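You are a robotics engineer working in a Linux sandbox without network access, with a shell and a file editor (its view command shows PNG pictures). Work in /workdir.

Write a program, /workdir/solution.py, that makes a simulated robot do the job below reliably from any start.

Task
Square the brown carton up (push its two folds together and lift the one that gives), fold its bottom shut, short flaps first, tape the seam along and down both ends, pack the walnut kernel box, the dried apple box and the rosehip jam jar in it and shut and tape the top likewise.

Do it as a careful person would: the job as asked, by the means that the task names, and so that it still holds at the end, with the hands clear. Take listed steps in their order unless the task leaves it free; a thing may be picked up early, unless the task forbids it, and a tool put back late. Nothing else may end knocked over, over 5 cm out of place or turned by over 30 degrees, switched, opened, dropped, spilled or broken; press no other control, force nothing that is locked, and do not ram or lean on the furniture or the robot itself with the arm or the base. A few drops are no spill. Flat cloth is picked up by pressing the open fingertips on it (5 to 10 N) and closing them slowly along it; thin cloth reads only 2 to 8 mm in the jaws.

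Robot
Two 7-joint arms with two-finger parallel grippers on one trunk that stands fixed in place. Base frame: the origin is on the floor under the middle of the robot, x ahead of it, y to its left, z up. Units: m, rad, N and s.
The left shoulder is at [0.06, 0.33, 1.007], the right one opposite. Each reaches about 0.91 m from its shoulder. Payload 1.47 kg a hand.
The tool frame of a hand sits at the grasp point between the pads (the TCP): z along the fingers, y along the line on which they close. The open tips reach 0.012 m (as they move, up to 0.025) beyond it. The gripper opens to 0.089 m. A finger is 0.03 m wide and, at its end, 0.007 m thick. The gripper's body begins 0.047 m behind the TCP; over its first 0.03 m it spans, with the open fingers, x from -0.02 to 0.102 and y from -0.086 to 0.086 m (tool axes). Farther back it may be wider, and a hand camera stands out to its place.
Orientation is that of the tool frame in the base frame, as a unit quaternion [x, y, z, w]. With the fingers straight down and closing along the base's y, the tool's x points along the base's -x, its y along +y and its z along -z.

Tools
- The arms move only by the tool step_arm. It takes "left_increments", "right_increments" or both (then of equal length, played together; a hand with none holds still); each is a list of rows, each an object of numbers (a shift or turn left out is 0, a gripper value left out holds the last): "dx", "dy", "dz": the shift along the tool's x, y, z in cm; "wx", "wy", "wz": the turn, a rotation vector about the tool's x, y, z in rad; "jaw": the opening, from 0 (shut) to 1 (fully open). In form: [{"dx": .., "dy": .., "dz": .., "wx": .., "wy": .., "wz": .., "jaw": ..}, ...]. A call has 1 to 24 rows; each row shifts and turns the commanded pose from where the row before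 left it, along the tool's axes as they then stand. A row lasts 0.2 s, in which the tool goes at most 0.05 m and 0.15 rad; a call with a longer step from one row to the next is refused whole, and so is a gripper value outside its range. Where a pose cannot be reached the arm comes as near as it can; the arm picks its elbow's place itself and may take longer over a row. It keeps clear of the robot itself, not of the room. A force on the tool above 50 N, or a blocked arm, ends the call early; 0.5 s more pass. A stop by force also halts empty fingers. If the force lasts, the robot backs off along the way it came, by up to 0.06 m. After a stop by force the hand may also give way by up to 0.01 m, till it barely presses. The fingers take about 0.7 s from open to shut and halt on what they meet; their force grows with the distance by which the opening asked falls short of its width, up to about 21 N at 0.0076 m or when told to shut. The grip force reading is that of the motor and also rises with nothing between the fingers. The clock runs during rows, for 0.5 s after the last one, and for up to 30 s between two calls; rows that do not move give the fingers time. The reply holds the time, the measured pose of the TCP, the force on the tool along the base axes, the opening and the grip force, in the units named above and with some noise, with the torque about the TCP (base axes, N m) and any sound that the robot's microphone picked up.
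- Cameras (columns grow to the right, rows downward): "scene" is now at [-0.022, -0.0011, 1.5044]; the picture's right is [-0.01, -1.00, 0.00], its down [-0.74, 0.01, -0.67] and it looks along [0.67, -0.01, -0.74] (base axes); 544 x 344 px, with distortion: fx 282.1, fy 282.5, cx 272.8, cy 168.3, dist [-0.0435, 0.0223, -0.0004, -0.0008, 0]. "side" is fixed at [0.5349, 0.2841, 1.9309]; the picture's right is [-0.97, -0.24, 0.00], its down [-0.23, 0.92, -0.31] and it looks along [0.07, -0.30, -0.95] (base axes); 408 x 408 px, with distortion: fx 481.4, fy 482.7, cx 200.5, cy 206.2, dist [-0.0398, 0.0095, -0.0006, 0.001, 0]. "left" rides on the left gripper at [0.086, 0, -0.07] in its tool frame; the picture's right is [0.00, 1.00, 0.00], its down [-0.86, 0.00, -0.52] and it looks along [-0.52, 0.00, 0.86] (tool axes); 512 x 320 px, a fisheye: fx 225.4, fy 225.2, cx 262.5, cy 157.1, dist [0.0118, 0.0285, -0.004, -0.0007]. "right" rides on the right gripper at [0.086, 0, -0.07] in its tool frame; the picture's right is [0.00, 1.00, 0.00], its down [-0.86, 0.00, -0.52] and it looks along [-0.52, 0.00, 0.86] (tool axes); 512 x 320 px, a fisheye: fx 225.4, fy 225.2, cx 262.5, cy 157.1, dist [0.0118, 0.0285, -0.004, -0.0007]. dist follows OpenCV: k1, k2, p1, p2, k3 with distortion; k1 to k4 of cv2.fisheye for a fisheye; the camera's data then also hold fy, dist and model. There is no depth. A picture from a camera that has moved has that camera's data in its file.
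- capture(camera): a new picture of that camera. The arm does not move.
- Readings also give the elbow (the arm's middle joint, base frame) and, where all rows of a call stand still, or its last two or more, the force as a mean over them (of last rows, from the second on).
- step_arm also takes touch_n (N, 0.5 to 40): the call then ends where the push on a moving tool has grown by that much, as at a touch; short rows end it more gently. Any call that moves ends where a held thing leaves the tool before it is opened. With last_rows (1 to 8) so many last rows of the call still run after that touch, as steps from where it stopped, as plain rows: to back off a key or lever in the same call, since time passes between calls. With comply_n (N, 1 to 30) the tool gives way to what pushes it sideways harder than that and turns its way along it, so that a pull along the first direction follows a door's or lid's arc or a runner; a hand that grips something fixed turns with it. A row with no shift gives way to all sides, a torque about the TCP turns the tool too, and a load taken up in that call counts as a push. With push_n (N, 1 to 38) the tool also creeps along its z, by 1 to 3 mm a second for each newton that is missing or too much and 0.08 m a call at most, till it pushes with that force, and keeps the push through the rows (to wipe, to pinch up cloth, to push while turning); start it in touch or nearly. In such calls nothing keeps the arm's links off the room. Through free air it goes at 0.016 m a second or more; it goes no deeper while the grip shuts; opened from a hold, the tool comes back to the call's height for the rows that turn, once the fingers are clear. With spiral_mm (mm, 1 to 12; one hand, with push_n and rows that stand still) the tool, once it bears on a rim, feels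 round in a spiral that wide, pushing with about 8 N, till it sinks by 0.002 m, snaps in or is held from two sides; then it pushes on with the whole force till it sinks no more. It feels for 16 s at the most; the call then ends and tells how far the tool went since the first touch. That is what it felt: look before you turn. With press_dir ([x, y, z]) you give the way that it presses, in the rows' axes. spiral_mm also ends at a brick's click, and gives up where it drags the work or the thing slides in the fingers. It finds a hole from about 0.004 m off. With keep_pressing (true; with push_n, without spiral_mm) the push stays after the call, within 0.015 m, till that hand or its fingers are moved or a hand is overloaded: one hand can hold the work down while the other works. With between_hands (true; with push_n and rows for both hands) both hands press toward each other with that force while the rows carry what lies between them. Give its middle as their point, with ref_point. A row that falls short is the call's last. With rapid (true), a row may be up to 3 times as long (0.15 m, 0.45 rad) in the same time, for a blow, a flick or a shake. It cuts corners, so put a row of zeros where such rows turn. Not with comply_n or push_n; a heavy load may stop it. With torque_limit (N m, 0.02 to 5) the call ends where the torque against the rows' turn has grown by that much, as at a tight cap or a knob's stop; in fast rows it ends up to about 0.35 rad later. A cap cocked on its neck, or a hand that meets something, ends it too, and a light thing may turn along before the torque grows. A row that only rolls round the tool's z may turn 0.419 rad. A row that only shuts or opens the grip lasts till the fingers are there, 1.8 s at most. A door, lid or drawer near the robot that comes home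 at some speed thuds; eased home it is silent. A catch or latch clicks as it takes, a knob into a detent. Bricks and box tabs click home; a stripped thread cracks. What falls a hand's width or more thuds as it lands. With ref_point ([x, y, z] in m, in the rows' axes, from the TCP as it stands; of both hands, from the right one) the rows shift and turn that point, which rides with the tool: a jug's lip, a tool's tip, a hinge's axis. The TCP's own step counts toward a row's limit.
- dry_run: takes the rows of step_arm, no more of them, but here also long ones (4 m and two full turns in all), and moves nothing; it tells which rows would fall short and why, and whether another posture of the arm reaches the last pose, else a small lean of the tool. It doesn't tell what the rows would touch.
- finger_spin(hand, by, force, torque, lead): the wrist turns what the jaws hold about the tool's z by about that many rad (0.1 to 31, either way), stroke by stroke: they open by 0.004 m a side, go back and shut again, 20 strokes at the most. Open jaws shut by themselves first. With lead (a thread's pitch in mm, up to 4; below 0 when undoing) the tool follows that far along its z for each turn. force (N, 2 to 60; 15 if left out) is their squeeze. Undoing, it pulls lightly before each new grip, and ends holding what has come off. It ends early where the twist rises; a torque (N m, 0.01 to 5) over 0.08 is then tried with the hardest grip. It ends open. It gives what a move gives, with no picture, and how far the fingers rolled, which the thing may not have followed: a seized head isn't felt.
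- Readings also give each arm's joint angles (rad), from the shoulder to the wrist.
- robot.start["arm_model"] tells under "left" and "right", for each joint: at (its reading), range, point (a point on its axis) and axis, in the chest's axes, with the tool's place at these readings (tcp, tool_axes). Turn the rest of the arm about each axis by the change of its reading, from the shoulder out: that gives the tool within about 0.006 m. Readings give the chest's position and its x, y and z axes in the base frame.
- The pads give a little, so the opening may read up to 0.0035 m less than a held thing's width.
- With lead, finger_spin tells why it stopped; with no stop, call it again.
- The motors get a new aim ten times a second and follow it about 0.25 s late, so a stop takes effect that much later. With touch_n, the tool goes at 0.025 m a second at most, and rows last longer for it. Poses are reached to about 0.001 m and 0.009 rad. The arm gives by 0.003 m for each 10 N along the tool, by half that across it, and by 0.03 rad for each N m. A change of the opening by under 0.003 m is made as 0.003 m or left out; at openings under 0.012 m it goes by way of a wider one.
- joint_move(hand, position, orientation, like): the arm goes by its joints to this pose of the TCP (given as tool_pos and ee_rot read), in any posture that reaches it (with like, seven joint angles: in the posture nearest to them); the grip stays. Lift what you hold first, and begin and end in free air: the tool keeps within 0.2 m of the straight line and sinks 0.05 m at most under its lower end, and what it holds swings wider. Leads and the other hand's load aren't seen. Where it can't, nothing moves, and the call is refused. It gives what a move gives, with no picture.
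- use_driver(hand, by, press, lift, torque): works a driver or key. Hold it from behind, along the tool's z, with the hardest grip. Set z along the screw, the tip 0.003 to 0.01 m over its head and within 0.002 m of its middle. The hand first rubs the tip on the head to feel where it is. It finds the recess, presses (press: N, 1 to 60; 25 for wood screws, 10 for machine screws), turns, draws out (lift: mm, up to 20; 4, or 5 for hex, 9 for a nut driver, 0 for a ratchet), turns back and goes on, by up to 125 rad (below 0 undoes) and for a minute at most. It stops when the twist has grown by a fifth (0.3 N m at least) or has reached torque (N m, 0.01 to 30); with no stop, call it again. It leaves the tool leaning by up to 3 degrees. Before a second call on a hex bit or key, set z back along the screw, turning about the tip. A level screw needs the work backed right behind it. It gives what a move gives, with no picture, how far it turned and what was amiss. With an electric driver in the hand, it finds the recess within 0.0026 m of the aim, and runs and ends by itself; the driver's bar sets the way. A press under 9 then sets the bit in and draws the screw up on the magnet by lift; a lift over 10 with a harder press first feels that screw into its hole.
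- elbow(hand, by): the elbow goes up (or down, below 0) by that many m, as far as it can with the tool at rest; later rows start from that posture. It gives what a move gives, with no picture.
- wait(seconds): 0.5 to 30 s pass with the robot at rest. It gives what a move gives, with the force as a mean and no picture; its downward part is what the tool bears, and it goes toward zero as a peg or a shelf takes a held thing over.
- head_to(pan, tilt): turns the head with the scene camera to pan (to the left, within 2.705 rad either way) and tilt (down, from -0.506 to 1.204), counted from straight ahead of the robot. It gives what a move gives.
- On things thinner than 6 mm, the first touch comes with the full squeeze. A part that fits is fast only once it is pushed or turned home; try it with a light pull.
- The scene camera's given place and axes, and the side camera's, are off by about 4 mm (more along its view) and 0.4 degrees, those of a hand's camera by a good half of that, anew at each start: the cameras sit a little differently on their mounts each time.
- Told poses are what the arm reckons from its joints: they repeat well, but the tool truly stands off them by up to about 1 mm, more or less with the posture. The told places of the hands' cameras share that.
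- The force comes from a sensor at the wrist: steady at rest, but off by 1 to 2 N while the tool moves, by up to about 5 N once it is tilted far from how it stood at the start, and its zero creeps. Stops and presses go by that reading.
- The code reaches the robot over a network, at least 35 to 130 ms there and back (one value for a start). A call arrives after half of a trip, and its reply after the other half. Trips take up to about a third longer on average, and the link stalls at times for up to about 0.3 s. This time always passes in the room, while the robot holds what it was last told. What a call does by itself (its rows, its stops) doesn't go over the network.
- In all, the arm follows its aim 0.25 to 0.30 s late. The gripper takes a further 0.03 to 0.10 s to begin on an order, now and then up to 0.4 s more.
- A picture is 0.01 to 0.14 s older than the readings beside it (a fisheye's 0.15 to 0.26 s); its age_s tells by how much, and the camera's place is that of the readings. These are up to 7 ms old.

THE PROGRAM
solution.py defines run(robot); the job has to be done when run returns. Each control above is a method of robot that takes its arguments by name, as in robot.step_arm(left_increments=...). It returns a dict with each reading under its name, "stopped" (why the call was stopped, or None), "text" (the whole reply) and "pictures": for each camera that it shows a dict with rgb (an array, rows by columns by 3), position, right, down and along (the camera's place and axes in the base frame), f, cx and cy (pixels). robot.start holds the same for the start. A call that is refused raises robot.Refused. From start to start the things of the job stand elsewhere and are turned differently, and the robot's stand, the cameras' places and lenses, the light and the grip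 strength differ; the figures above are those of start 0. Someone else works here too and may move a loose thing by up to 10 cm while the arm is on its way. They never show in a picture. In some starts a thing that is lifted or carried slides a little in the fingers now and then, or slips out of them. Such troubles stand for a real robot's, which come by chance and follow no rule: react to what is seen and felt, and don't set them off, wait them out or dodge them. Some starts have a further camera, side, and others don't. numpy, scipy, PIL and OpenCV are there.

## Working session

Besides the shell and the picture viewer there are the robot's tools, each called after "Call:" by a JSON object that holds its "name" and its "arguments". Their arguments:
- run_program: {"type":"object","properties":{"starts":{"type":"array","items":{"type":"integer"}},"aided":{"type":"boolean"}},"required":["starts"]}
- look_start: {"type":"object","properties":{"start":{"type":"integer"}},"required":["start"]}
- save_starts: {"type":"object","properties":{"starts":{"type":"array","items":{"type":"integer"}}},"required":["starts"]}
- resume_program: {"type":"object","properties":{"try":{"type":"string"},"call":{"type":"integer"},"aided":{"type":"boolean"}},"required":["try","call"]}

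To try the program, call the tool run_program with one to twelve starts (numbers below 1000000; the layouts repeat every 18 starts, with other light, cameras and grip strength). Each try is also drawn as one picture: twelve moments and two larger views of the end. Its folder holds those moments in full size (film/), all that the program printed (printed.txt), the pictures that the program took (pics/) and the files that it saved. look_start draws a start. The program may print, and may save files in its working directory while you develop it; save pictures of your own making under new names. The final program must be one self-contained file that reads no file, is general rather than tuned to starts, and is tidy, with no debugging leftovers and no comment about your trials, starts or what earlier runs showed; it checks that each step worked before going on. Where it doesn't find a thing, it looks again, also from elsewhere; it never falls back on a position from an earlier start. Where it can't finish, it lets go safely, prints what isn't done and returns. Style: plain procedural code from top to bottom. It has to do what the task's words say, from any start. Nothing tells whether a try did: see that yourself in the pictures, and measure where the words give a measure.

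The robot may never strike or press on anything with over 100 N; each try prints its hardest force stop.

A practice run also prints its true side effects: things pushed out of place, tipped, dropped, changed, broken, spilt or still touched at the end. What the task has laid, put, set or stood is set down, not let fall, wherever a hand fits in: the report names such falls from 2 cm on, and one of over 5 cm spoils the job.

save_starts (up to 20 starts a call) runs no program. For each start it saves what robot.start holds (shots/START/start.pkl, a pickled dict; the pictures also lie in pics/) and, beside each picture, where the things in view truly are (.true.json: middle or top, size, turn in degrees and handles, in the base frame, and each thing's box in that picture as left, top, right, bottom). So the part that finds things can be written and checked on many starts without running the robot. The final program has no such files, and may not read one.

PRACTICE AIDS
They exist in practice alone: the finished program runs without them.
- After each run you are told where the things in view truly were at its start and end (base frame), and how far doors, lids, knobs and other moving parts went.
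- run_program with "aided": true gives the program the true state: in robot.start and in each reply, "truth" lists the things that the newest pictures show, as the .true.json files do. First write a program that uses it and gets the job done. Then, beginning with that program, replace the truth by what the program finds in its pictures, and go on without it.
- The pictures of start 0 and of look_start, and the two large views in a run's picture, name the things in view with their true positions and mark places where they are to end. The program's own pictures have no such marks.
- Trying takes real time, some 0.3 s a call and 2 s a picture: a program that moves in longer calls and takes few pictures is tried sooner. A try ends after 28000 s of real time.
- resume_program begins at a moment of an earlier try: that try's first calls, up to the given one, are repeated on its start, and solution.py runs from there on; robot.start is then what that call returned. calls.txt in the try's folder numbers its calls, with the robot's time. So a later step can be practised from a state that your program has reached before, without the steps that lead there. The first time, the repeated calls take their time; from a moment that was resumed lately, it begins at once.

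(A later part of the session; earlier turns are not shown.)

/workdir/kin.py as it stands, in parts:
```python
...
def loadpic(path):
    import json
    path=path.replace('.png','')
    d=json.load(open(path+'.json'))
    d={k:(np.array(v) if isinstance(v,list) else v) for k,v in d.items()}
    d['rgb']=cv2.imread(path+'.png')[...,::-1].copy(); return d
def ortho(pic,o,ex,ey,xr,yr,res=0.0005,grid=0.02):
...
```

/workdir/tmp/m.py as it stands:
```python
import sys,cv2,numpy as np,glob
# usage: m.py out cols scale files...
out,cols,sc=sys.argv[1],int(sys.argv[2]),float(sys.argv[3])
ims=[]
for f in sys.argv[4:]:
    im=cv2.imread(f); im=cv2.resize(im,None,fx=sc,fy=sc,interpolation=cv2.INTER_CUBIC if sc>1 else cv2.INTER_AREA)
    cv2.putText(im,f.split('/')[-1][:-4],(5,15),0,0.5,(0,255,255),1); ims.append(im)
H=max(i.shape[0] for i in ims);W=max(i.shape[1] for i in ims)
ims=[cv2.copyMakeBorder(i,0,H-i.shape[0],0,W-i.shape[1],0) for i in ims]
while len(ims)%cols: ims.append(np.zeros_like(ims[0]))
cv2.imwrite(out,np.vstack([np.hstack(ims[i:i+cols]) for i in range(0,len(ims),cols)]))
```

View /workdir/tmp/a.png

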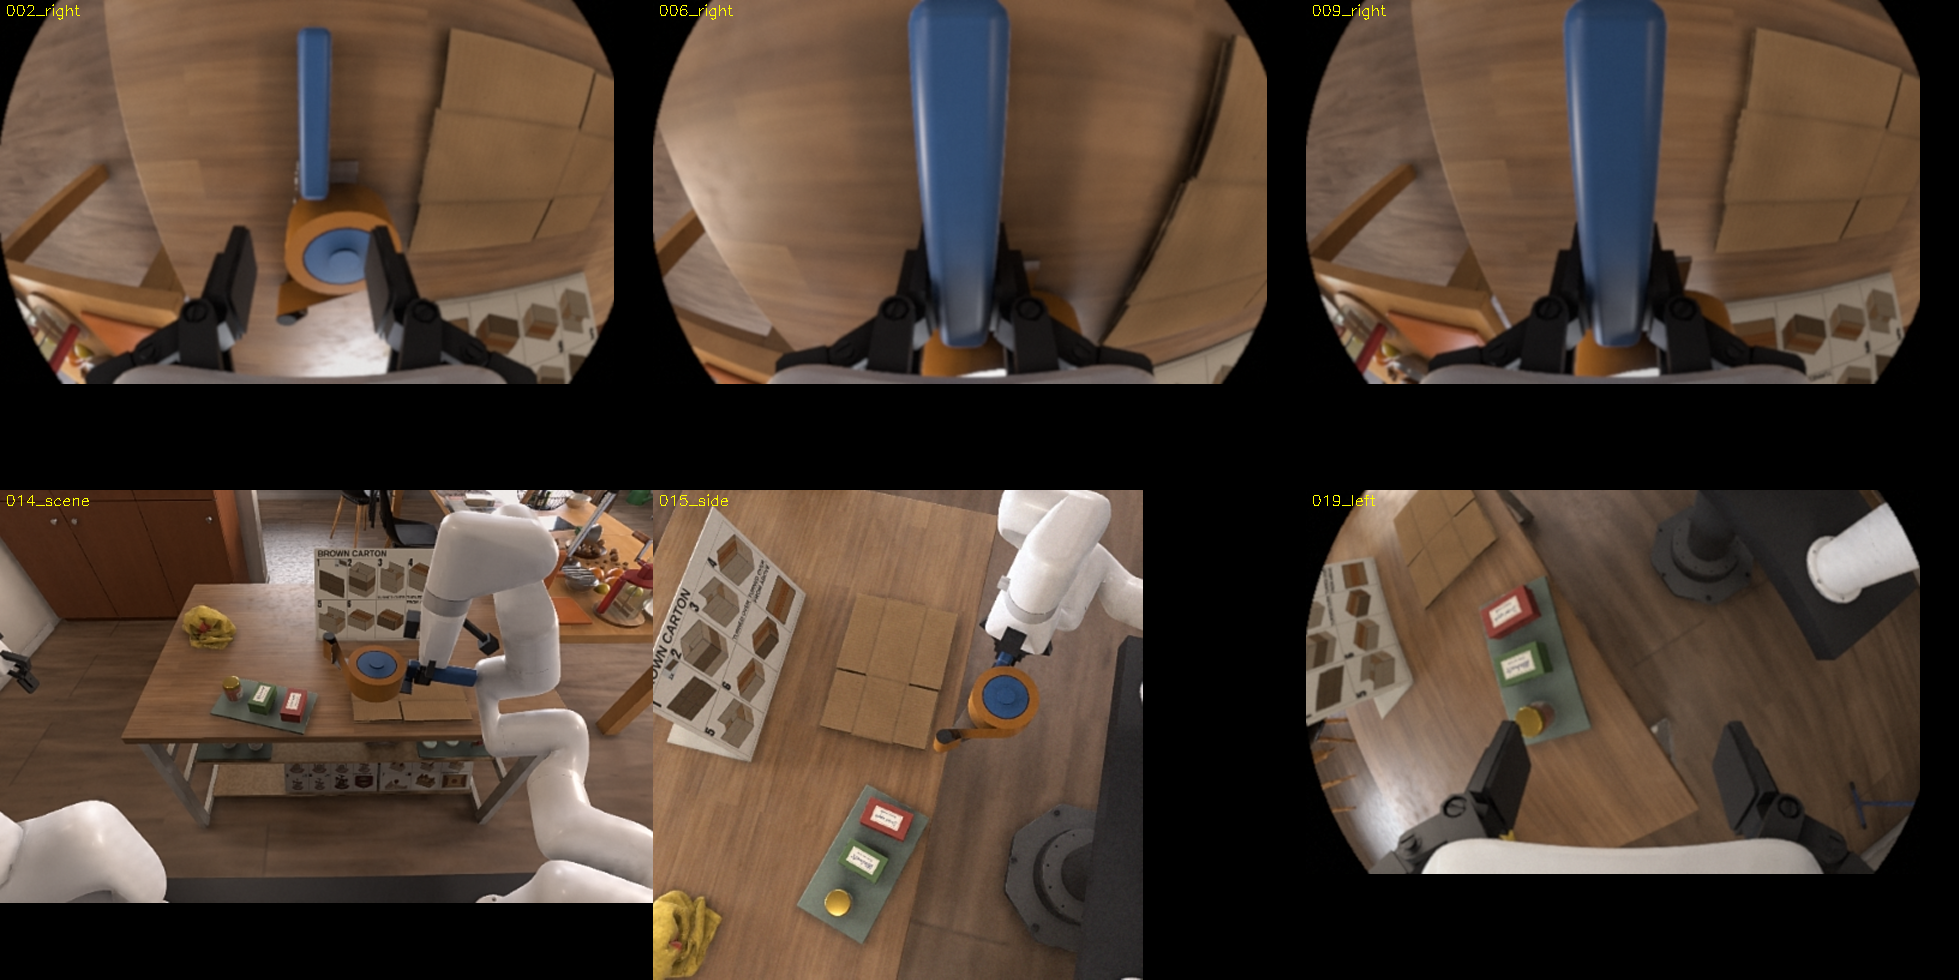

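```bash
cd /workdir
cat > lib1.py <<'E'
import numpy as np, cv2, pickle
from scipy.spatial.transform import Rotation as Rot
np.set_printoptions(precision=4,suppress=True,linewidth=160)
S={'cmd':{}}
def unit(v):
    v=np.asarray(v,float); return v/np.linalg.norm(v)
def V(*a): return np.array(a,float)
def rot(axis,a): return cv2.Rodrigues(np.asarray(axis,float)*a)[0]
def rotvec(R): return Rot.from_matrix(R).as_rotvec()
def frame(z,y):
    z=unit(z); y=np.asarray(y,float); y=unit(y-z*(y@z)); return np.column_stack([np.cross(y,z),y,z])
def setup(start):
    S['r']=start
    if 'arm_model' in start: S['model']=start['arm_model']
    else: S['model']=pickle.load(open('/workdir/shots/0/start.pkl','rb'))['arm_model']
    S['arm']={}
    for h,m in S['model'].items():
        S['arm'][h]=dict(at=np.array(m['at']),lim=np.array(m['range']),pt=np.array(m['point'])+V(0,0,1.007),ax=np.array([unit(a) for a in m['axis']]),tcp=np.array(m['tcp'])+V(0,0,1.007),R=Rot.from_matrix(np.array(m['tool_axes']).T).as_matrix())
def fk(h,q):
    m=S['arm'][h]; R=np.eye(3); t=np.zeros(3); P=np.zeros((7,3)); A=np.zeros((7,3))
    for i in range(7):
        P[i]=R@m['pt'][i]+t; A[i]=R@m['ax'][i]
        Ri=rot(A[i],q[i]-m['at'][i]); R=Ri@R; t=Ri@(t-P[i])+P[i]
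    return R@m['tcp']+t,R@m['R'],P,A
def ik(h,p,R,q,it=60,pull=0.0):
    lim=S['arm'][h]['lim']; q=np.array(q,float)
    for k in range(it):
        p0,R0,P,A=fk(h,q)
        e=np.r_[p-p0,0.3*rotvec(R@R0.T)]
        J=np.vstack([np.cross(A,p0-P).T,0.3*A.T])
        n=np.linalg.norm(e)
        if n<1e-4 and (not pull or k>it-10): break
        Ji=J.T@np.linalg.inv(J@J.T+(1e-5+0.02*n)*np.eye(6))
        d=Ji@e
        if pull and k<it-12:
            g=np.zeros(7); g[:3]=np.cross(A[:3],P[3]-P[:3])@V(0,0.5 if h=='left' else -0.5,1)
            u=(q-lim.mean(1))/(lim[:,1]-lim[:,0])*2; g-=0.3*u**5
            d+=pull*(g-Ji@(J@g))
        d*=min(1,0.4/np.abs(d).max()); q=np.clip(q+d,lim[:,0]+0.02,lim[:,1]-0.02)
    p0,R0,P,A=fk(h,q)
    return q,np.linalg.norm(np.r_[p-p0,0.3*rotvec(R@R0.T)]),P[3]
def postures(h,p,R,n=14):
    rng=np.random.default_rng(0); lim=S['arm'][h]['lim']; out=[]
    for i in range(n):
        q0=rng.uniform(lim[:,0],lim[:,1])*0.8
        if i%2==0:q0[:4]=[0,0.5,0,1.5]
        q,e,el=ik(h,p,R,q0,pull=1.0)
        if e<1e-3 and not any(np.abs(q-o[0]).max()<0.3 for o in out): out.append((q,el))
    return out
def pose(h):
    r=S['r']; return np.array(r[h+'_tool_pos']),Rot.from_quat(r[h+'_ee_rot']).as_matrix()
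def rep(h,tag=''):
    r=S['r']; print(tag,h,'t',r['time_s'],'p',pose(h)[0],'F',r[h+'_wrist_force'],'T',r[h+'_wrist_torque'],'w',r[h+'_width'],'q',np.round(r[h+'_joint angles'],2).tolist(),'el',np.round(r[h+'_elbow'],2).tolist(),r['stopped'] or '',*[l for l in r['text'].split('\n') if l.split(':')[0] not in KNOWN and not l.startswith(('left_','right_')) and 'allow a turn' not in l])
KNOWN=('time_s','chest position','chest axes','head pan, tilt')
def jm(h,p,R,like=None):
    p=np.array(p,float)
    if like is None:
        ps=postures(h,p,R); qn=np.array(S['r'][h+'_joint angles']); lim=S['arm'][h]['lim']
        if ps: like=min(ps,key=lambda o:0.15*np.linalg.norm(o[0]-qn)-4*o[1][2]+np.abs((o[0]-lim.mean(1))/(lim[:,1]-lim[:,0])*2).max()**4)[0]
    k={} if like is None else {'like':[float(x) for x in like]}
    r=S['robot'].joint_move(hand=h,position=[float(x) for x in p],orientation=[float(x) for x in Rot.from_matrix(R).as_quat()],**k); S['r']=r; rep(h,'jm'); return r
def rows(p0,R0,p1,R1,v=0.04,w=0.14,jaw=None,n=None):
    rv=Rot.from_matrix(R0.T@R1).as_rotvec()
    n=n or max(1,int(np.ceil(max(np.linalg.norm(p1-p0)/v,np.linalg.norm(rv)/w))))
    out=[];R=R0
    for i in range(n):
        d=R.T@(p1-p0)/n*100
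        o=dict(zip(['dx','dy','dz','wx','wy','wz'],[float(x) for x in list(d)+list(rv/n)]))
        if jaw is not None:o['jaw']=jaw
        out.append(o); R=R@Rot.from_rotvec(rv/n).as_matrix()
    return out
def mv(h,p,R=None,v=0.04,jaw=None,w=0.14,**k):
    p0,R0=pose(h)
    if R is None:R=R0
    rs=rows(p0,R0,np.array(p,float),R,v,w,jaw=jaw)
    for i in range(0,len(rs),24):
        r=S['robot'].step_arm(**{h+'_increments':rs[i:i+24]},**k); S['r']=r
        if r['stopped']: break
    e=pose(h)[0]-p
    rep(h,'mv'+(' ERR %s'%e if np.linalg.norm(e)>0.003 else ''))
    return r
def jaw(h,v,n=4):
    r=S['robot'].step_arm(**{h+'_increments':[{'jaw':v}]+[{}]*n}); S['r']=r; print('jaw',r[h+'_width'],r[h+'_grip_force']); return r
def cap(c,name=None):
    r=S['robot'].capture(camera=c); S['tr']=r.get('truth',[]); return r['pictures'][c]
def camlook(campos,target,up=(0,0,1)):
    a=unit(np.array(target,float)-campos); up=np.array(up,float)
    d=-unit(up-a*(a@up)); r=np.cross(d,a)
    C=np.column_stack([r,d,a]); Ct=np.column_stack([[0,1,0],unit([-0.855,0,-0.5185]),unit([-0.5185,0,0.855])])
    R=C@Ct.T
    return np.array(campos)-R@np.array([0.086,0,-0.07]),R
def truth(key,r=None):
    for t in (r or S['r']).get('truth',[]):
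        if key in t['name']: print('  T',{k:v for k,v in t.items() if k in('name','centre','yaw','tilt','now','top','pivot','axis')})
E
python3 -c "
from lib1 import *
import time
setup(pickle.load(open('shots/0/start.pkl','rb')))
for i in range(1,8):
    s=pickle.load(open(f'shots/{i}/start.pkl','rb'))
    for h in ('left','right'):
        p,R,P,A=fk(h,s[h+'_joint angles']); print(h,p-s[h+'_tool_pos'],rotvec(R@Rot.from_quat(s[h+'_ee_rot']).as_matrix().T),P[3]-s[h+'_elbow'],np.round(s[h+'_joint angles'],2))
for h in ('left','right'):
    p,R,P,A=fk(h,np.zeros(7)); print(p,R,P,A,sep='\n')
t=time.time()
for q,el in postures('right',V(0.665,-0.529,0.772),frame([0,0,-1],[0,1,0])): print(q,el)
print(time.time()-t)
"
```

```text
left [-0.0002  0.0006  0.0005] [-0.0003 -0.0011  0.0001] [-0.0006 -0.0005  0.0004] [-0.52 -0.27 -0.02  2.   -0.    1.4   2.61]
right [0.0001 0.0001 0.0004] [ 0.0012 -0.0017 -0.0003] [-0.      0.0001 -0.0003] [ 1.   -0.71 -0.56  2.17 -0.35  1.6  -2.59]
left [ 0.0002  0.0004 -0.0002] [-0.0001  0.0011  0.0004] [-0.0004 -0.0007 -0.0001] [ 0.68 -0.27 -0.26  2.18 -0.07  1.23 -2.68]
right [0.0003 0.0004 0.0002] [-0.0003 -0.0007  0.0008] [0.0001 0.0003 0.0005] [ 1.4  -0.56 -0.81  2.09 -0.4   1.46 -2.42]
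left [0.     0.0005 0.0003] [ 0.0008 -0.001   0.0003] [ 0.0005 -0.0001 -0.0001] [-0.37  0.13 -0.26  1.67  0.04  1.34  2.5 ]
right [0.     0.0003 0.    ] [-0.0002 -0.0003 -0.0004] [ 0.0005 -0.0003  0.0006] [ 1.28 -0.79 -0.7   2.15 -0.47  1.64 -2.43]
left [-0.0003  0.0008 -0.0006] [0.0012 0.0017 0.0016] [-0.0003  0.0003  0.0001] [-0.17  0.24  0.46  1.72 -0.12  1.21 -2.82]
right [ 0.0003 -0.0006 -0.0002] [-0.0001  0.001  -0.0029] [-0.0005  0.0001  0.0003] [ 1.59 -0.65 -1.02  2.12 -0.55  1.43 -2.38]
left [0.0003 0.0004 0.    ] [ 0.0004 -0.0007  0.002 ] [ 0.0001 -0.0004 -0.0001] [ 0.67 -0.33 -0.25  2.05 -0.08  1.41 -2.7 ]
right [ 0.0003 -0.0005 -0.0003] [-0.0011  0.0005 -0.0018] [0.0001 0.0002 0.0001] [ 1.42 -0.5  -0.85  2.13 -0.38  1.37 -2.43]
left [0.0002 0.0001 0.0009] [ 0.0015 -0.0017 -0.0008] [ 0.0001 -0.0006  0.    ] [-0.45  0.13 -0.24  1.69  0.03  1.32  2.45]
right [0.0001 0.0005 0.0006] [ 0.0009 -0.0017  0.001 ] [0.0001 0.0005 0.0005] [ 1.97 -0.74 -1.52  1.7  -0.74  1.5  -2.62]
left [-0.0002 -0.0003 -0.0005] [-0.0002  0.0011 -0.002 ] [-0.      0.0001  0.0004] [-0.44  0.14 -0.25  1.75  0.04  1.26  2.44]
right [ 0.0005 -0.0005 -0.0004] [-0.0018  0.0006 -0.0017] [-0.0002  0.0001 -0.0003] [ 1.14 -0.43 -0.65  2.13 -0.26  1.37 -2.55]
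[-0.041   0.3301  1.8893]
[[-1.     -0.0001 -0.    ]
 [ 0.0001 -1.      0.    ]
 [-0.      0.      1.    ]]
[[ 0.06    0.33    1.007 ]
 [ 0.06    0.33    1.007 ]
 [ 0.06    0.33    1.3   ]
 [ 0.1125  0.33    1.3   ]
 [ 0.035   0.33    1.6425]
 [ 0.035   0.33    1.6425]
 [-0.041   0.33    1.7395]]
[[ 0.      0.     -1.    ]
 [-0.0001  1.      0.    ]
 [-0.0001  0.     -1.    ]
 [-0.0001  1.      0.0001]
 [-0.      0.     -1.    ]
 [ 0.0001  1.      0.    ]
 [ 0.     -0.     -1.    ]]
[-0.0409 -0.33    1.8894]
[[-1.      0.      0.0002]
 [-0.     -1.      0.0001]
 [ 0.0002  0.0001  1.    ]]
[[ 0.06   -0.33    1.007 ]
 [ 0.06   -0.33    1.007 ]
 [ 0.06   -0.33    1.3   ]
 [ 0.1125 -0.33    1.3   ]
 [ 0.035  -0.3299  1.6426]
 [ 0.035  -0.3299  1.6426]
 [-0.0409 -0.33    1.7396]]
[[ 0.      0.      1.    ]
 [-0.0001  1.      0.    ]
 [ 0.0001  0.      1.    ]
 [-0.      1.     -0.    ]
 [ 0.0001  0.      1.    ]
 [-0.      1.     -0.    ]
 [ 0.0002  0.0001  1.    ]]
[-0.1477  0.8107 -0.2266  1.4527  0.2091  0.9017  2.7055] [ 0.3032 -0.3781  1.1718]
[-0.9818  1.1246  1.0334  1.3935 -0.9923  1.1825 -2.9713] [ 0.2508 -0.5344  1.1092]
[ 2.1249 -1.1884 -2.0151  1.3856 -1.087   1.2415 -2.9419] [ 0.2477 -0.5434  1.0954]
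0.18894004821777344
```

```bash
cd /workdir; cat lib1.py > solution.py; cat >> solution.py <<'E'
def run(robot):
    S['robot']=robot; setup(robot.start)
    D=frame([0,0,-1],[0,1,0])
    mv('right',[0.56,-0.46,0.80],D,jaw=0.0)
    mv('right',[0.56,-0.46,0.74],D,v=0.005,touch_n=3)
    p=pose('right')[0]
    for i in range(3):
        S['r']=robot.step_arm(right_increments=[{'dz':0.15},{},{}]); rep('right','push')
    for i in range(2):
        S['r']=robot.step_arm(right_increments=[{},{},{}]); rep('right','hold')
    S['r']=robot.step_arm(right_increments=[{'dx':0.1},{},{}]); rep('right','side')
    S['r']=robot.step_arm(left_increments=[{'dx':0.1},{},{}]); rep('right','other')
    S['r']=robot.step_arm(right_increments=[{'dz':-0.15},{},{}]); rep('right','back')
    S['r']=robot.step_arm(right_increments=[{'dz':-2},{},{}]); rep('right','back')
    mv('right',[0.665,-0.529,0.9],D,jaw=0.6)
    mv('right',[0.665,-0.529,0.772],D)
    jaw('right',0)
    mv('right',[0.665,-0.529,0.9],D,v=0.02)
    mv('right',[0.55,-0.3,1.0],D)
    jm('right',[0.52,-0.22,1.0],frame([0,0,-1],[-1,0,0]))
    truth('gun')
    c=np.array([0.545,-0.04,1.0])
    for i,off in enumerate([(0,0.03,0.15),(0,0.13,0.07),(0.0,0.14,0.0),(0.10,0.09,0.0),(0.12,0.04,0.03),(-0.09,0.10,0.02)]):
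        p,R=camlook(c+np.array(off)*1.15,c,up=(0,1,0.01) if i==0 else (0,0,-1))
        try:
            jm('left',p+np.array([0,0.12,0.03]),R)
            mv('left',p,R)
            cap('left')
            mv('left',p+np.array([0,0.12,0.03]),R)
        except robot.Refused as e: print(e)
E
```

```text
(no output)
```

Call:
{"name": "run_program", "arguments": {"starts": [0], "aided": true}}

```text
start 0: the program crashed; ended at 27 s after 17 calls; force stops 0; side effects: parcel gun is still touched; picture: runs/004_start0/film.png
truly, at the start (base frame, m): brown carton middle [0.674, -0.18, 0.742], turned -90.0 degrees; walnut kernel box middle [0.626, 0.177, 0.769], turned -15.0 degrees; brown carton inside top [0.632, -0.18, 0.813], turned -90.0 degrees; dried apple box middle [0.601, 0.085, 0.767], turned -10.0 degrees; rosehip jam jar middle [0.65, 0.266, 0.781], turned -5.0 degrees; brown carton left bottom flap middle [0.595, -0.15, 0.748], turned to 0.0 degrees (shut 90.0, open 0.0); brown carton front bottom flap middle [0.591, -0.18, 0.742], turned to 0.0 degrees (shut 90.0, open 0.0); brown carton back bottom flap middle [0.591, -0.32, 0.751], turned to 0.0 degrees (shut 90.0, open 0.0); brown carton left wall middle [0.674, -0.15, 0.748], turned to 2.0 degrees (shut 90.0, open 0.0); brown carton back wall middle [0.674, -0.32, 0.751], turned to 178.0 degrees (shut 90.0, open 0.0)
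truly, at the end (base frame, m): brown carton middle [0.674, -0.18, 0.742], turned -90.0 degrees; walnut kernel box middle [0.626, 0.177, 0.769], turned -15.0 degrees; brown carton inside top [0.632, -0.18, 0.813], turned -90.0 degrees; dried apple box middle [0.601, 0.085, 0.767], turned -10.0 degrees; rosehip jam jar middle [0.65, 0.266, 0.781], turned -5.0 degrees; blue tape gun middle [0.604, -0.283, 0.995], turned 0.0 degrees; brown carton back bottom flap middle [0.591, -0.32, 0.751], turned to 0.0 degrees (shut 90.0, open 0.0); brown carton back wall middle [0.674, -0.32, 0.751], turned to 178.0 degrees (shut 90.0, open 0.0); brown carton front bottom flap middle [0.591, -0.18, 0.742], turned to 0.0 degrees (shut 90.0, open 0.0); brown carton left bottom flap middle [0.595, -0.15, 0.748], turned to 0.0 degrees (shut 90.0, open 0.0); brown carton left wall middle [0.674, -0.15, 0.748], turned to 2.0 degrees (shut 90.0, open 0.0); brown carton back top flap middle [0.758, -0.32, 0.751], turned to 0.0 degrees (shut 90.0, open 0.0); brown carton front top flap middle [0.758, -0.18, 0.742], turned to 0.0 degrees (shut 90.0, open 0.0); brown carton left top flap middle [0.754, -0.15, 0.748], turned to 0.0 degrees (shut 90.0, open 0.0)
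truly, parts that move: brown carton left bottom flap turns from 90 (shut) to 0 (open) degrees: 0 at the start, 0 to 0 on the way, 0 at the end; brown carton front bottom flap turns from 90 (shut) to 0 (open) degrees: 0 at the start, 0 to 0 on the way, 0 at the end; brown carton back bottom flap turns from 90 (shut) to 0 (open) degrees: 0 at the start, 0 to 0 on the way, 0 at the end; brown carton left wall turns from 90 (shut) to 0 (open) degrees: 2 at the start, 2 to 2 on the way, 2 at the end; brown carton back wall turns from 90 (shut) to 0 (open) degrees: 178 at the start, 178 to 178 on the way, 178 at the end; brown carton back top flap turns from 90 (shut) to 0 (open) degrees: 0 at the start, 0 to 0 on the way, 0 at the end; brown carton front top flap turns from 90 (shut) to 0 (open) degrees: 0 at the start, 0 to 0 on the way, 0 at the end; brown carton left top flap turns from 90 (shut) to 0 (open) degrees: 0 at the start, 0 to 0 on the way, 0 at the end
ht t 10.2 p [ 0.5599 -0.4608  0.7648] F [-3.7, -0.4, 9.0] T [0.02, 0.05, -0.01] w 0.0 q [1.84, -1.0, -1.94, 1.97, -1.12, 1.06, -2.7] el [0.18, -0.56, 1.15] 
hold right t 11.5 p [ 0.5599 -0.4608  0.7648] F [-3.7, -0.5, 8.9] T [0.02, 0.05, 0.01] w 0.0 q [1.84, -1.0, -1.94, 1.97, -1.12, 1.06, -2.7] el [0.18, -0.56, 1.15] 
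side right t 12.8 p [ 0.5599 -0.4608  0.7648] F [-1.9, -0.2, 9.8] T [-0.02, 0.11, -0.01] w 0.0 q [1.84, -1.0, -1.94, 1.97, -1.12, 1.06, -2.7] el [0.18, -0.56, 1.15] 
other right t 14.0 p [ 0.5599 -0.4608  0.7648] F [-1.9, -0.5, 9.9] T [0.02, 0.13, 0.0] w 0.0 q [1.84, -1.0, -1.94, 1.97, -1.12, 1.06, -2.7] el [0.18, -0.56, 1.15] 
back right t 15.3 p [ 0.5599 -0.4609  0.7648] F [-0.2, -0.1, 5.9] T [-0.02, 0.03, 0.01] w 0.0 q [1.84, -1.0, -1.94, 1.97, -1.12, 1.06, -2.7] el [0.18, -0.56, 1.15] 
back right t 16.6 p [ 0.5589 -0.4605  0.7817] F [-0.1, -0.4, 0.1] T [0.06, -0.01, 0.0] w 0.0 q [1.82, -0.98, -1.9, 1.98, -1.09, 1.08, -2.7] el [0.17, -0.56, 1.16] 
mv right t 18.3 p [ 0.6646 -0.5285  0.8996] F [-0.2, 0.1, -0.4] T [0.0, -0.02, -0.02] w 0.0531 q [2.12, -1.03, -1.9, 1.29, -0.96, 1.45, -3.0] el [0.24, -0.53, 1.14] 
mv right t 19.8 p [ 0.6653 -0.5285  0.7728] F [0.2, 0.0, 0.6] T [0.0, 0.01, 0.0] w 0.0531 q [2.13, -1.18, -2.02, 1.38, -1.07, 1.24, -2.95] el [0.25, -0.54, 1.1] 
jaw 0.022 20.9
mv right t 24.0 p [ 0.6657 -0.5289  0.8999] F [0.2, -0.1, -4.3] T [-0.08, 0.35, 0.0] w 0.022 q [2.14, -1.04, -1.9, 1.26, -0.96, 1.47, -3.0] el [0.24, -0.52, 1.14] 
mv right t 26.2 p [ 0.5489 -0.3001  0.9986] F [0.0, -0.2, -4.3] T [-0.04, 0.32, 0.0] w 0.022 q [1.87, -0.69, -1.46, 1.86, -0.7, 1.42, -2.57] el [0.16, -0.49, 1.24] 
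Traceback (most recent call last):
  File "solution.py", line 114, in run
    jm('right',[0.52,-0.22,1.0],frame([0,0,-1],[-1,0,0]))
    ~~^^^^^^^^^^^^^^^^^^^^^^^^^^^^^^^^^^^^^^^^^^^^^^^^^^^
  File "solution.py", line 61, in jm
    r=S['robot'].joint_move(hand=h,position=[float(x) for x in p],orientation=[float(x) for x in Rot.from_matrix(R).as_quat()],**k); S['r']=r; rep(h,'jm'); return r
Refused: it found no way there; nothing moved
```

```bash
cd /workdir; head -8 runs/004_start0/printed.txt; python3 -c "
from lib1 import *
setup(pickle.load(open('shots/0/start.pkl','rb')))
for q,el in postures('right',V(0.52,-0.22,1.0),frame([0,0,-1],[-1,0,0]),30): print(q,el)
"
```

```text
mv right t 2.8 p [ 0.5598 -0.4588  0.7992] F [0.3, -0.2, 0.2] T [0.04, 0.03, -0.01] w 0.0 q [1.81, -0.95, -1.87, 1.97, -1.05, 1.11, -2.73] el [0.17, -0.56, 1.16] 
mv ERR [-0.0002 -0.0009  0.0249] right t 5.2 p [ 0.5598 -0.4609  0.7649] F [0.0, -0.1, 0.7] T [0.02, 0.01, 0.0] w 0.0 q [1.84, -1.0, -1.94, 1.97, -1.12, 1.06, -2.7] el [0.18, -0.56, 1.15] stopped in row 9 (right hand): the force on the tool changed by as much as was asked; the commanded pose now lies on the row's line, as far along as the tool got stopped in row 9 (right hand): the force on the tool changed by as much as was asked; the commanded pose now lies on the row's line, as far along as the tool got
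push right t 6.5 p [ 0.5599 -0.4609  0.7648] F [-0.4, -0.4, 2.8] T [0.04, 0.0, 0.01] w 0.0 q [1.84, -1.0, -1.94, 1.97, -1.12, 1.06, -2.7] el [0.18, -0.56, 1.15] 
push right t 7.8 p [ 0.5599 -0.4609  0.7648] F [-2.6, -0.3, 6.9] T [0.01, 0.04, 0.0] w 0.0 q [1.84, -1.0, -1.94, 1.97, -1.12, 1.06, -2.7] el [0.18, -0.56, 1.15] 
push right t 9.0 p [ 0.5599 -0.4608  0.7648] F [-3.6, -0.4, 9.1] T [0.01, 0.07, -0.01] w 0.0 q [1.84, -1.0, -1.94, 1.97, -1.12, 1.06, -2.7] el [0.18, -0.56, 1.15] 
hold right t 10.2 p [ 0.5599 -0.4608  0.7648] F [-3.7, -0.4, 9.0] T [0.02, 0.05, -0.01] w 0.0 q [1.84, -1.0, -1.94, 1.97, -1.12, 1.06, -2.7] el [0.18, -0.56, 1.15] 
hold right t 11.5 p [ 0.5599 -0.4608  0.7648] F [-3.7, -0.5, 8.9] T [0.02, 0.05, 0.01] w 0.0 q [1.84, -1.0, -1.94, 1.97, -1.12, 1.06, -2.7] el [0.18, -0.56, 1.15] 
side right t 12.8 p [ 0.5599 -0.4608  0.7648] F [-1.9, -0.2, 9.8] T [-0.02, 0.11, -0.01] w 0.0 q [1.84, -1.0, -1.94, 1.97, -1.12, 1.06, -2.7] el [0.18, -0.56, 1.15] 
[ 0.3281 -0.0088 -0.093   1.9553 -0.0009  1.1949  1.8062] [ 0.1086 -0.3186  1.3005]
[-1.2851  0.3169  1.6635  1.944  -0.3338  1.2454  2.0643] [ 0.1346 -0.3985  1.2869]
[-0.0903 -0.0093  0.3237  1.9553  0.0031  1.1949  1.8031] [ 0.1083 -0.3176  1.3005]
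[ 0.6543  0.6449 -0.7788  1.2132 -2.7021 -1.4494 -1.6411] [ 0.2458 -0.2339  1.2187]
[ 1.9418  0.0578 -1.7321  1.9549  0.0613  1.1966  1.7578] [ 0.1051 -0.3033  1.3   ]
[ 2.7724 -0.8308 -1.8785  1.2551  2.361  -1.5676 -0.8063] [ 0.2898 -0.3653  1.1928]
[-0.3088  0.7415  1.0713  1.2353  2.5055 -1.508  -0.8994] [ 0.2802 -0.3519  1.2061]
[-1.0682 -0.0324  1.2893  1.9552  0.0333  1.1954  1.7796] [ 0.1066 -0.3102  1.3003]
[ 0.7326 -0.0099 -0.4958  1.9553 -0.0051  1.1949  1.8095] [ 0.1088 -0.3196  1.3005]
[-0.6632 -0.0141  0.8931  1.9553  0.0117  1.195   1.7964] [ 0.1078 -0.3155  1.3004]
```

```bash
cd /workdir
sed -i "s/,r\['stopped'\] or '',\*\[l for/,*[l[:110] for/" lib1.py
cat lib1.py > solution.py; cat >> solution.py <<'E'
def run(robot):
    S['robot']=robot; setup(robot.start)
    D=frame([0,0,-1],[0,1,0])
    for a in (-90,-180,-270):
        mv('right',[0.55,-0.25,1.0],rot(V(0,0,1),np.radians(a))@D)
    mv('right',[0.52,-0.22,1.0])
    truth('gun')
    c=np.array([0.545,-0.04,1.0])
    for i,off in enumerate([(0,0.03,0.15),(0,0.13,0.07),(0.0,0.14,0.0),(0.10,0.09,0.0),(0.12,0.04,0.03),(-0.09,0.10,0.02)]):
        p,R=camlook(c+np.array(off)*1.15,c,up=(0,-1,0.01) if i==0 else (0,0,-1))
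        try:
            jm('left',p+np.array([0,0.12,0.03]),R)
            mv('left',p,R)
            cap('left')
            mv('left',p+np.array([0,0.12,0.03]),R)
        except robot.Refused as e: print(e)
E
```

```text
(no output)
```

Call:
{"name": "resume_program", "arguments": {"try": "004_start0", "call": 16}}

```text
start 0: the program ran to its end; ended at 67 s after 22 calls; force stops 0; side effects: parcel gun is still touched; picture: runs/005_start0/film.png
truly, at the start (base frame, m): brown carton middle [0.674, -0.18, 0.742], turned -90.0 degrees; walnut kernel box middle [0.626, 0.177, 0.769], turned -15.0 degrees; brown carton inside top [0.632, -0.18, 0.813], turned -90.0 degrees; dried apple box middle [0.601, 0.085, 0.767], turned -10.0 degrees; rosehip jam jar middle [0.65, 0.266, 0.781], turned -5.0 degrees; brown carton left bottom flap middle [0.595, -0.15, 0.748], turned to 0.0 degrees (shut 90.0, open 0.0); brown carton front bottom flap middle [0.591, -0.18, 0.742], turned to 0.0 degrees (shut 90.0, open 0.0); brown carton back bottom flap middle [0.591, -0.32, 0.751], turned to 0.0 degrees (shut 90.0, open 0.0); brown carton left wall middle [0.674, -0.15, 0.748], turned to 2.0 degrees (shut 90.0, open 0.0); brown carton back wall middle [0.674, -0.32, 0.751], turned to 178.0 degrees (shut 90.0, open 0.0)
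truly, at the end (base frame, m): brown carton middle [0.674, -0.18, 0.742], turned -90.0 degrees; walnut kernel box middle [0.626, 0.177, 0.769], turned -15.0 degrees; brown carton inside top [0.632, -0.18, 0.813], turned -90.0 degrees; dried apple box middle [0.601, 0.085, 0.767], turned -10.0 degrees; rosehip jam jar middle [0.65, 0.266, 0.781], turned -5.0 degrees; blue tape gun middle [0.503, -0.165, 0.996], turned 90.0 degrees; brown carton front bottom flap middle [0.591, -0.18, 0.742], turned to 0.0 degrees (shut 90.0, open 0.0); brown carton left bottom flap middle [0.595, -0.15, 0.748], turned to 0.0 degrees (shut 90.0, open 0.0); brown carton back bottom flap middle [0.591, -0.32, 0.751], turned to 0.0 degrees (shut 90.0, open 0.0); brown carton left wall middle [0.674, -0.15, 0.748], turned to 2.0 degrees (shut 90.0, open 0.0); brown carton back wall middle [0.674, -0.32, 0.751], turned to 178.0 degrees (shut 90.0, open 0.0); brown carton left top flap middle [0.754, -0.15, 0.748], turned to 0.0 degrees (shut 90.0, open 0.0); brown carton front top flap middle [0.758, -0.18, 0.742], turned to 0.0 degrees (shut 90.0, open 0.0); produce board middle [0.625, 0.174, 0.744], turned -15.0 degrees; brown carton back top flap middle [0.758, -0.32, 0.751], turned to 0.0 degrees (shut 90.0, open 0.0)
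truly, parts that move: brown carton left bottom flap turns from 90 (shut) to 0 (open) degrees: 0 at the start, 0 to 0 on the way, 0 at the end; brown carton front bottom flap turns from 90 (shut) to 0 (open) degrees: 0 at the start, 0 to 0 on the way, 0 at the end; brown carton back bottom flap turns from 90 (shut) to 0 (open) degrees: 0 at the start, 0 to 0 on the way, 0 at the end; brown carton left wall turns from 90 (shut) to 0 (open) degrees: 2 at the start, 2 to 2 on the way, 2 at the end; brown carton back wall turns from 90 (shut) to 0 (open) degrees: 178 at the start, 178 to 178 on the way, 178 at the end; brown carton back top flap turns from 90 (shut) to 0 (open) degrees: 0 at the start, 0 to 0 on the way, 0 at the end; brown carton front top flap turns from 90 (shut) to 0 (open) degrees: 0 at the start, 0 to 0 on the way, 0 at the end; brown carton left top flap turns from 90 (shut) to 0 (open) degrees: 0 at the start, 0 to 0 on the way, 0 at the end
5, -1.16] el [0.15, -0.4, 1.28]
mv right t 32.3 p [ 0.5507 -0.2505  0.9997] F [-0.3, -0.2, -4.2] T [0.12, -0.37, 0.0] w 0.022 q [2.24, -0.16, -2.01, 1.86, -0.16, 1.22, 0.28] el [0.14, -0.35, 1.29]
mv right t 35.5 p [ 0.5489 -0.2501  0.9998] F [0.3, -0.2, -4.6] T [-0.31, -0.06, -0.01] w 0.022 q [2.35, -0.12, -2.14, 1.86, -0.1, 1.22, 1.81] el [0.14, -0.35, 1.29]
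mv right t 36.7 p [ 0.5196 -0.2196  0.9995] F [0.3, -0.1, -4.2] T [-0.3, -0.04, 0.0] w 0.022 q [2.32, 0.02, -2.09, 1.96, 0.02, 1.2, 1.79] el [0.11, -0.32, 1.3]
jm left t 42.3 p [0.5453 0.1301 1.0927] F [0.3, 0.8, -0.4] T [-0.14, 0.04, -0.04] w 0.0887 q [-0.16, 0.03, 0.26, 1.81, 0.76, 1.31, -1.68] el [0.12, 0.33, 1.3]
mv left t 43.7 p [0.5454 0.0111 1.063 ] F [0.6, 0.9, -0.5] T [-0.14, 0.06, -0.05] w 0.0887 q [-0.0, 0.13, 0.38, 1.81, 0.76, 1.04, -1.55] el [0.15, 0.31, 1.29]
mv left t 45.3 p [0.5434 0.1301 1.0928] F [0.1, 0.9, -0.7] T [-0.16, 0.0, 0.01] w 0.0887 q [-0.15, 0.02, 0.25, 1.82, 0.77, 1.3, -1.69] el [0.12, 0.33, 1.3]
jm left t 50.0 p [0.5455 0.1199 1.0937] F [0.2, 0.4, -0.5] T [-0.09, 0.03, -0.02] w 0.0887 q [-0.04, 0.05, 0.24, 1.73, 0.53, 1.29, 1.64] el [0.13, 0.32, 1.3]
mv left t 51.5 p [ 0.5445 -0.0003  1.0633] F [0.6, 0.7, -0.4] T [-0.12, 0.06, -0.04] w 0.0887 q [0.12, 0.18, 0.35, 1.68, 0.47, 1.09, 1.85] el [0.16, 0.3, 1.29]
mv left t 53.1 p [0.5448 0.1201 1.0947] F [0.3, 0.5, -0.6] T [-0.11, 0.05, -0.03] w 0.0887 q [-0.03, 0.04, 0.23, 1.73, 0.54, 1.29, 1.64] el [0.12, 0.32, 1.3]
jm left t 54.7 p [0.5454 0.1359 1.0672] F [0.1, 1.3, -0.5] T [-0.17, 0.01, -0.02] w 0.0887 q [-0.15, 0.07, 0.15, 1.94, 1.06, 1.35, 1.18] el [0.13, 0.33, 1.3]
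mv left t 56.9 p [0.5451 0.0178 1.0369] F [0.3, 0.9, -0.6] T [-0.15, 0.02, -0.04] w 0.0887 q [0.01, 0.14, 0.28, 1.96, 1.15, 1.06, 1.24] el [0.15, 0.32, 1.29]
mv left t 58.5 p [0.5449 0.1361 1.0676] F [0.4, 0.8, -0.3] T [-0.13, 0.03, -0.06] w 0.0887 q [-0.15, 0.07, 0.14, 1.95, 1.06, 1.35, 1.19] el [0.13, 0.33, 1.3]
it found no way there; nothing moved
it found no way there; nothing moved
jm left t 62.0 p [0.5144 0.1138 1.0742] F [0.0, 0.4, -0.7] T [-0.11, -0.06, -0.03] w 0.0887 q [0.69, -0.38, -0.27, 2.44, 0.74, 0.35, 2.09] el [0.02, 0.38, 1.3]
mv left t 64.3 p [ 0.5143 -0.0048  1.0452] F [0.3, 0.7, -0.3] T [-0.1, 0.0, -0.08] w 0.0887 q [0.82, -0.13, -0.13, 2.31, 0.9, 0.13, 2.14] el [0.08, 0.32, 1.3]
mv left t 66.6 p [0.514  0.1133 1.075 ] F [0.0, 0.5, -0.3] T [-0.07, -0.01, -0.04] w 0.0887 q [0.69, -0.39, -0.26, 2.44, 0.75, 0.35, 2.08] el [0.02, 0.38, 1.3]
```

```bash
cd /workdir; ls runs/005_start0/pics/*.png;  python3 tmp/m.py tmp/a.png 2 1.6 $(ls runs/005_start0/pics/*left.png | tail -4)
```

```text
runs/005_start0/pics/031_left.png
runs/005_start0/pics/036_left.png
runs/005_start0/pics/041_left.png
runs/005_start0/pics/048_left.png
```

View /workdir/tmp/a.png

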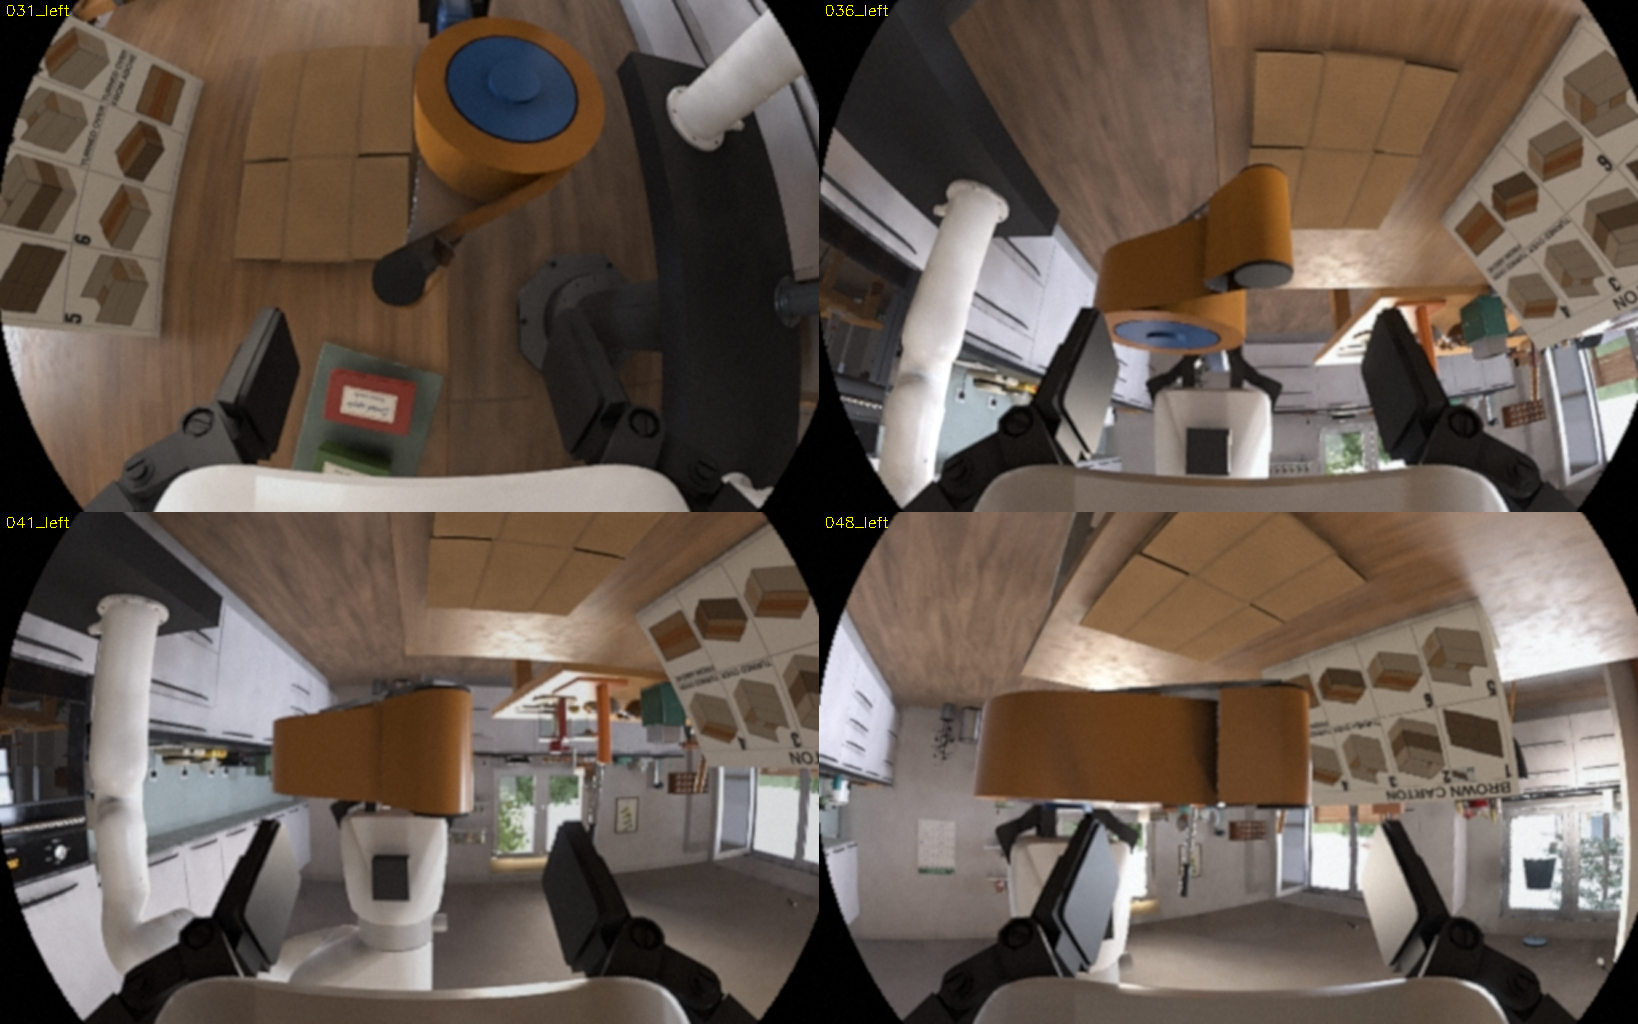

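```bash
cd /workdir; python3 -c "
from kin import *
L=lambda n:loadpic('runs/005_start0/pics/'+n)
# tool frame: origin TCP, u = world +y (forward), v = world -x
o=np.array([0.5196,-0.2196,0.9995])
ims=[]
for n,z in [('031_left',0.0225),('036_left',0.0225),('031_left',-0.028),('048_left',0.0225)]:
    im=ortho(L(n),o+[0,0,z],[0,1,0],[-1,0,0],(0.12,0.23),(-0.06,0.05),res=0.0002,grid=0.01)
    ims.append(np.clip(255*(im/255.)**0.6,0,255).astype(np.uint8))
cv2.imwrite('tmp/a.png',np.vstack([np.hstack(ims[:2]),np.hstack(ims[2:])]))
"
```

```text
(no output)
```

View /workdir/tmp/a.png

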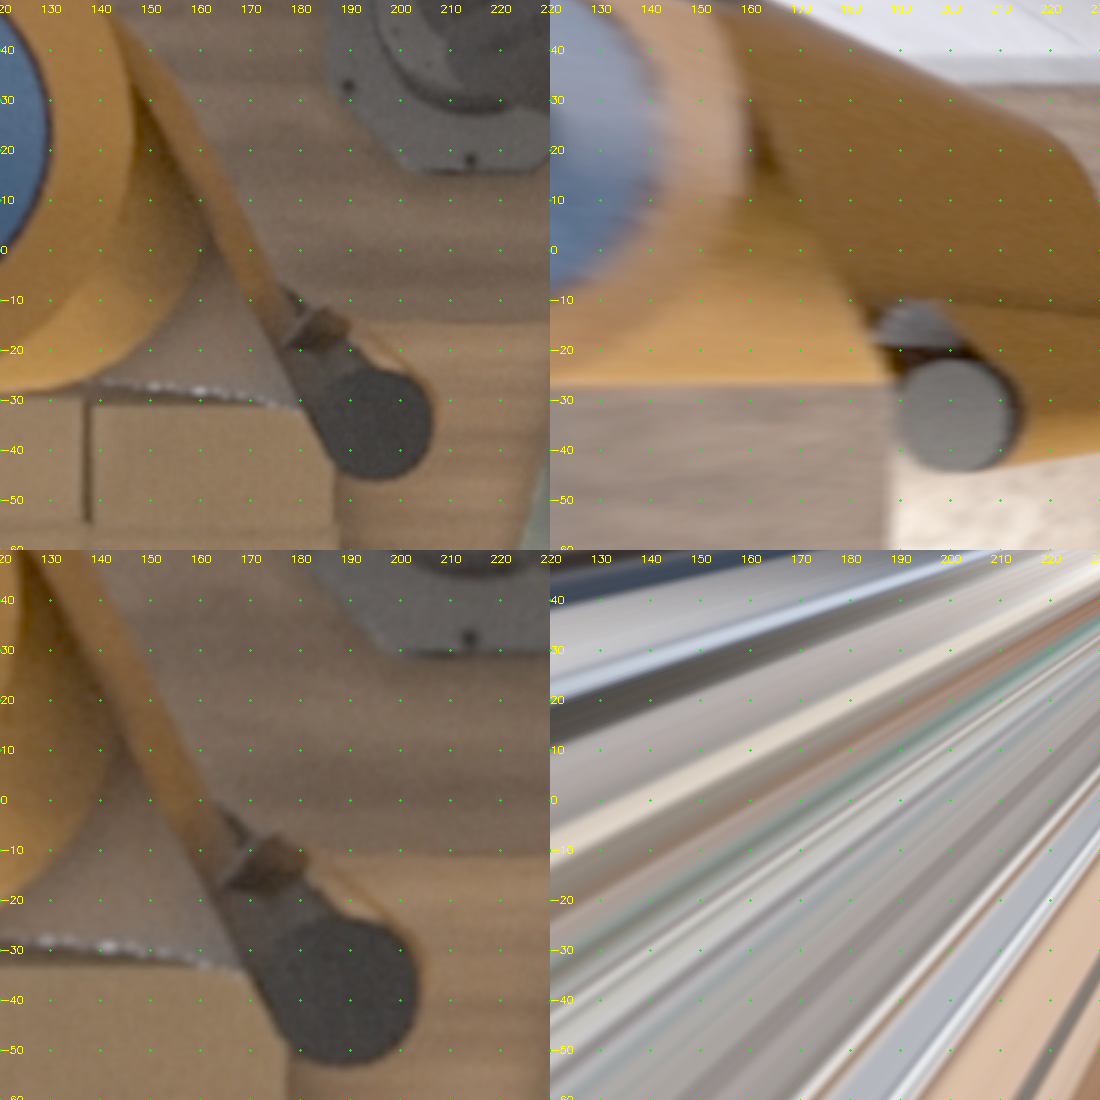

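```bash
cd /workdir
cat lib1.py > solution.py; cat >> solution.py <<'E'
def run(robot):
    S['robot']=robot; setup(robot.start)
    D=frame([0,0,-1],[0,1,0])
    mv('right',[0.55,-0.2,0.93],D)
    p,R=camlook(V(0.55,0.12,1.03),V(0.55,-0.2,1.05),up=(0,0,-1))
    jm('left',p,R); cap('left')
    jaw('right',0); cap('left')
    mv('right',[0.55,-0.2,0.93],rot(V(0,0,1),-np.pi/2)@D); cap('left')
    jaw('right',1); cap('left')
E
```

```text
(no output)
```

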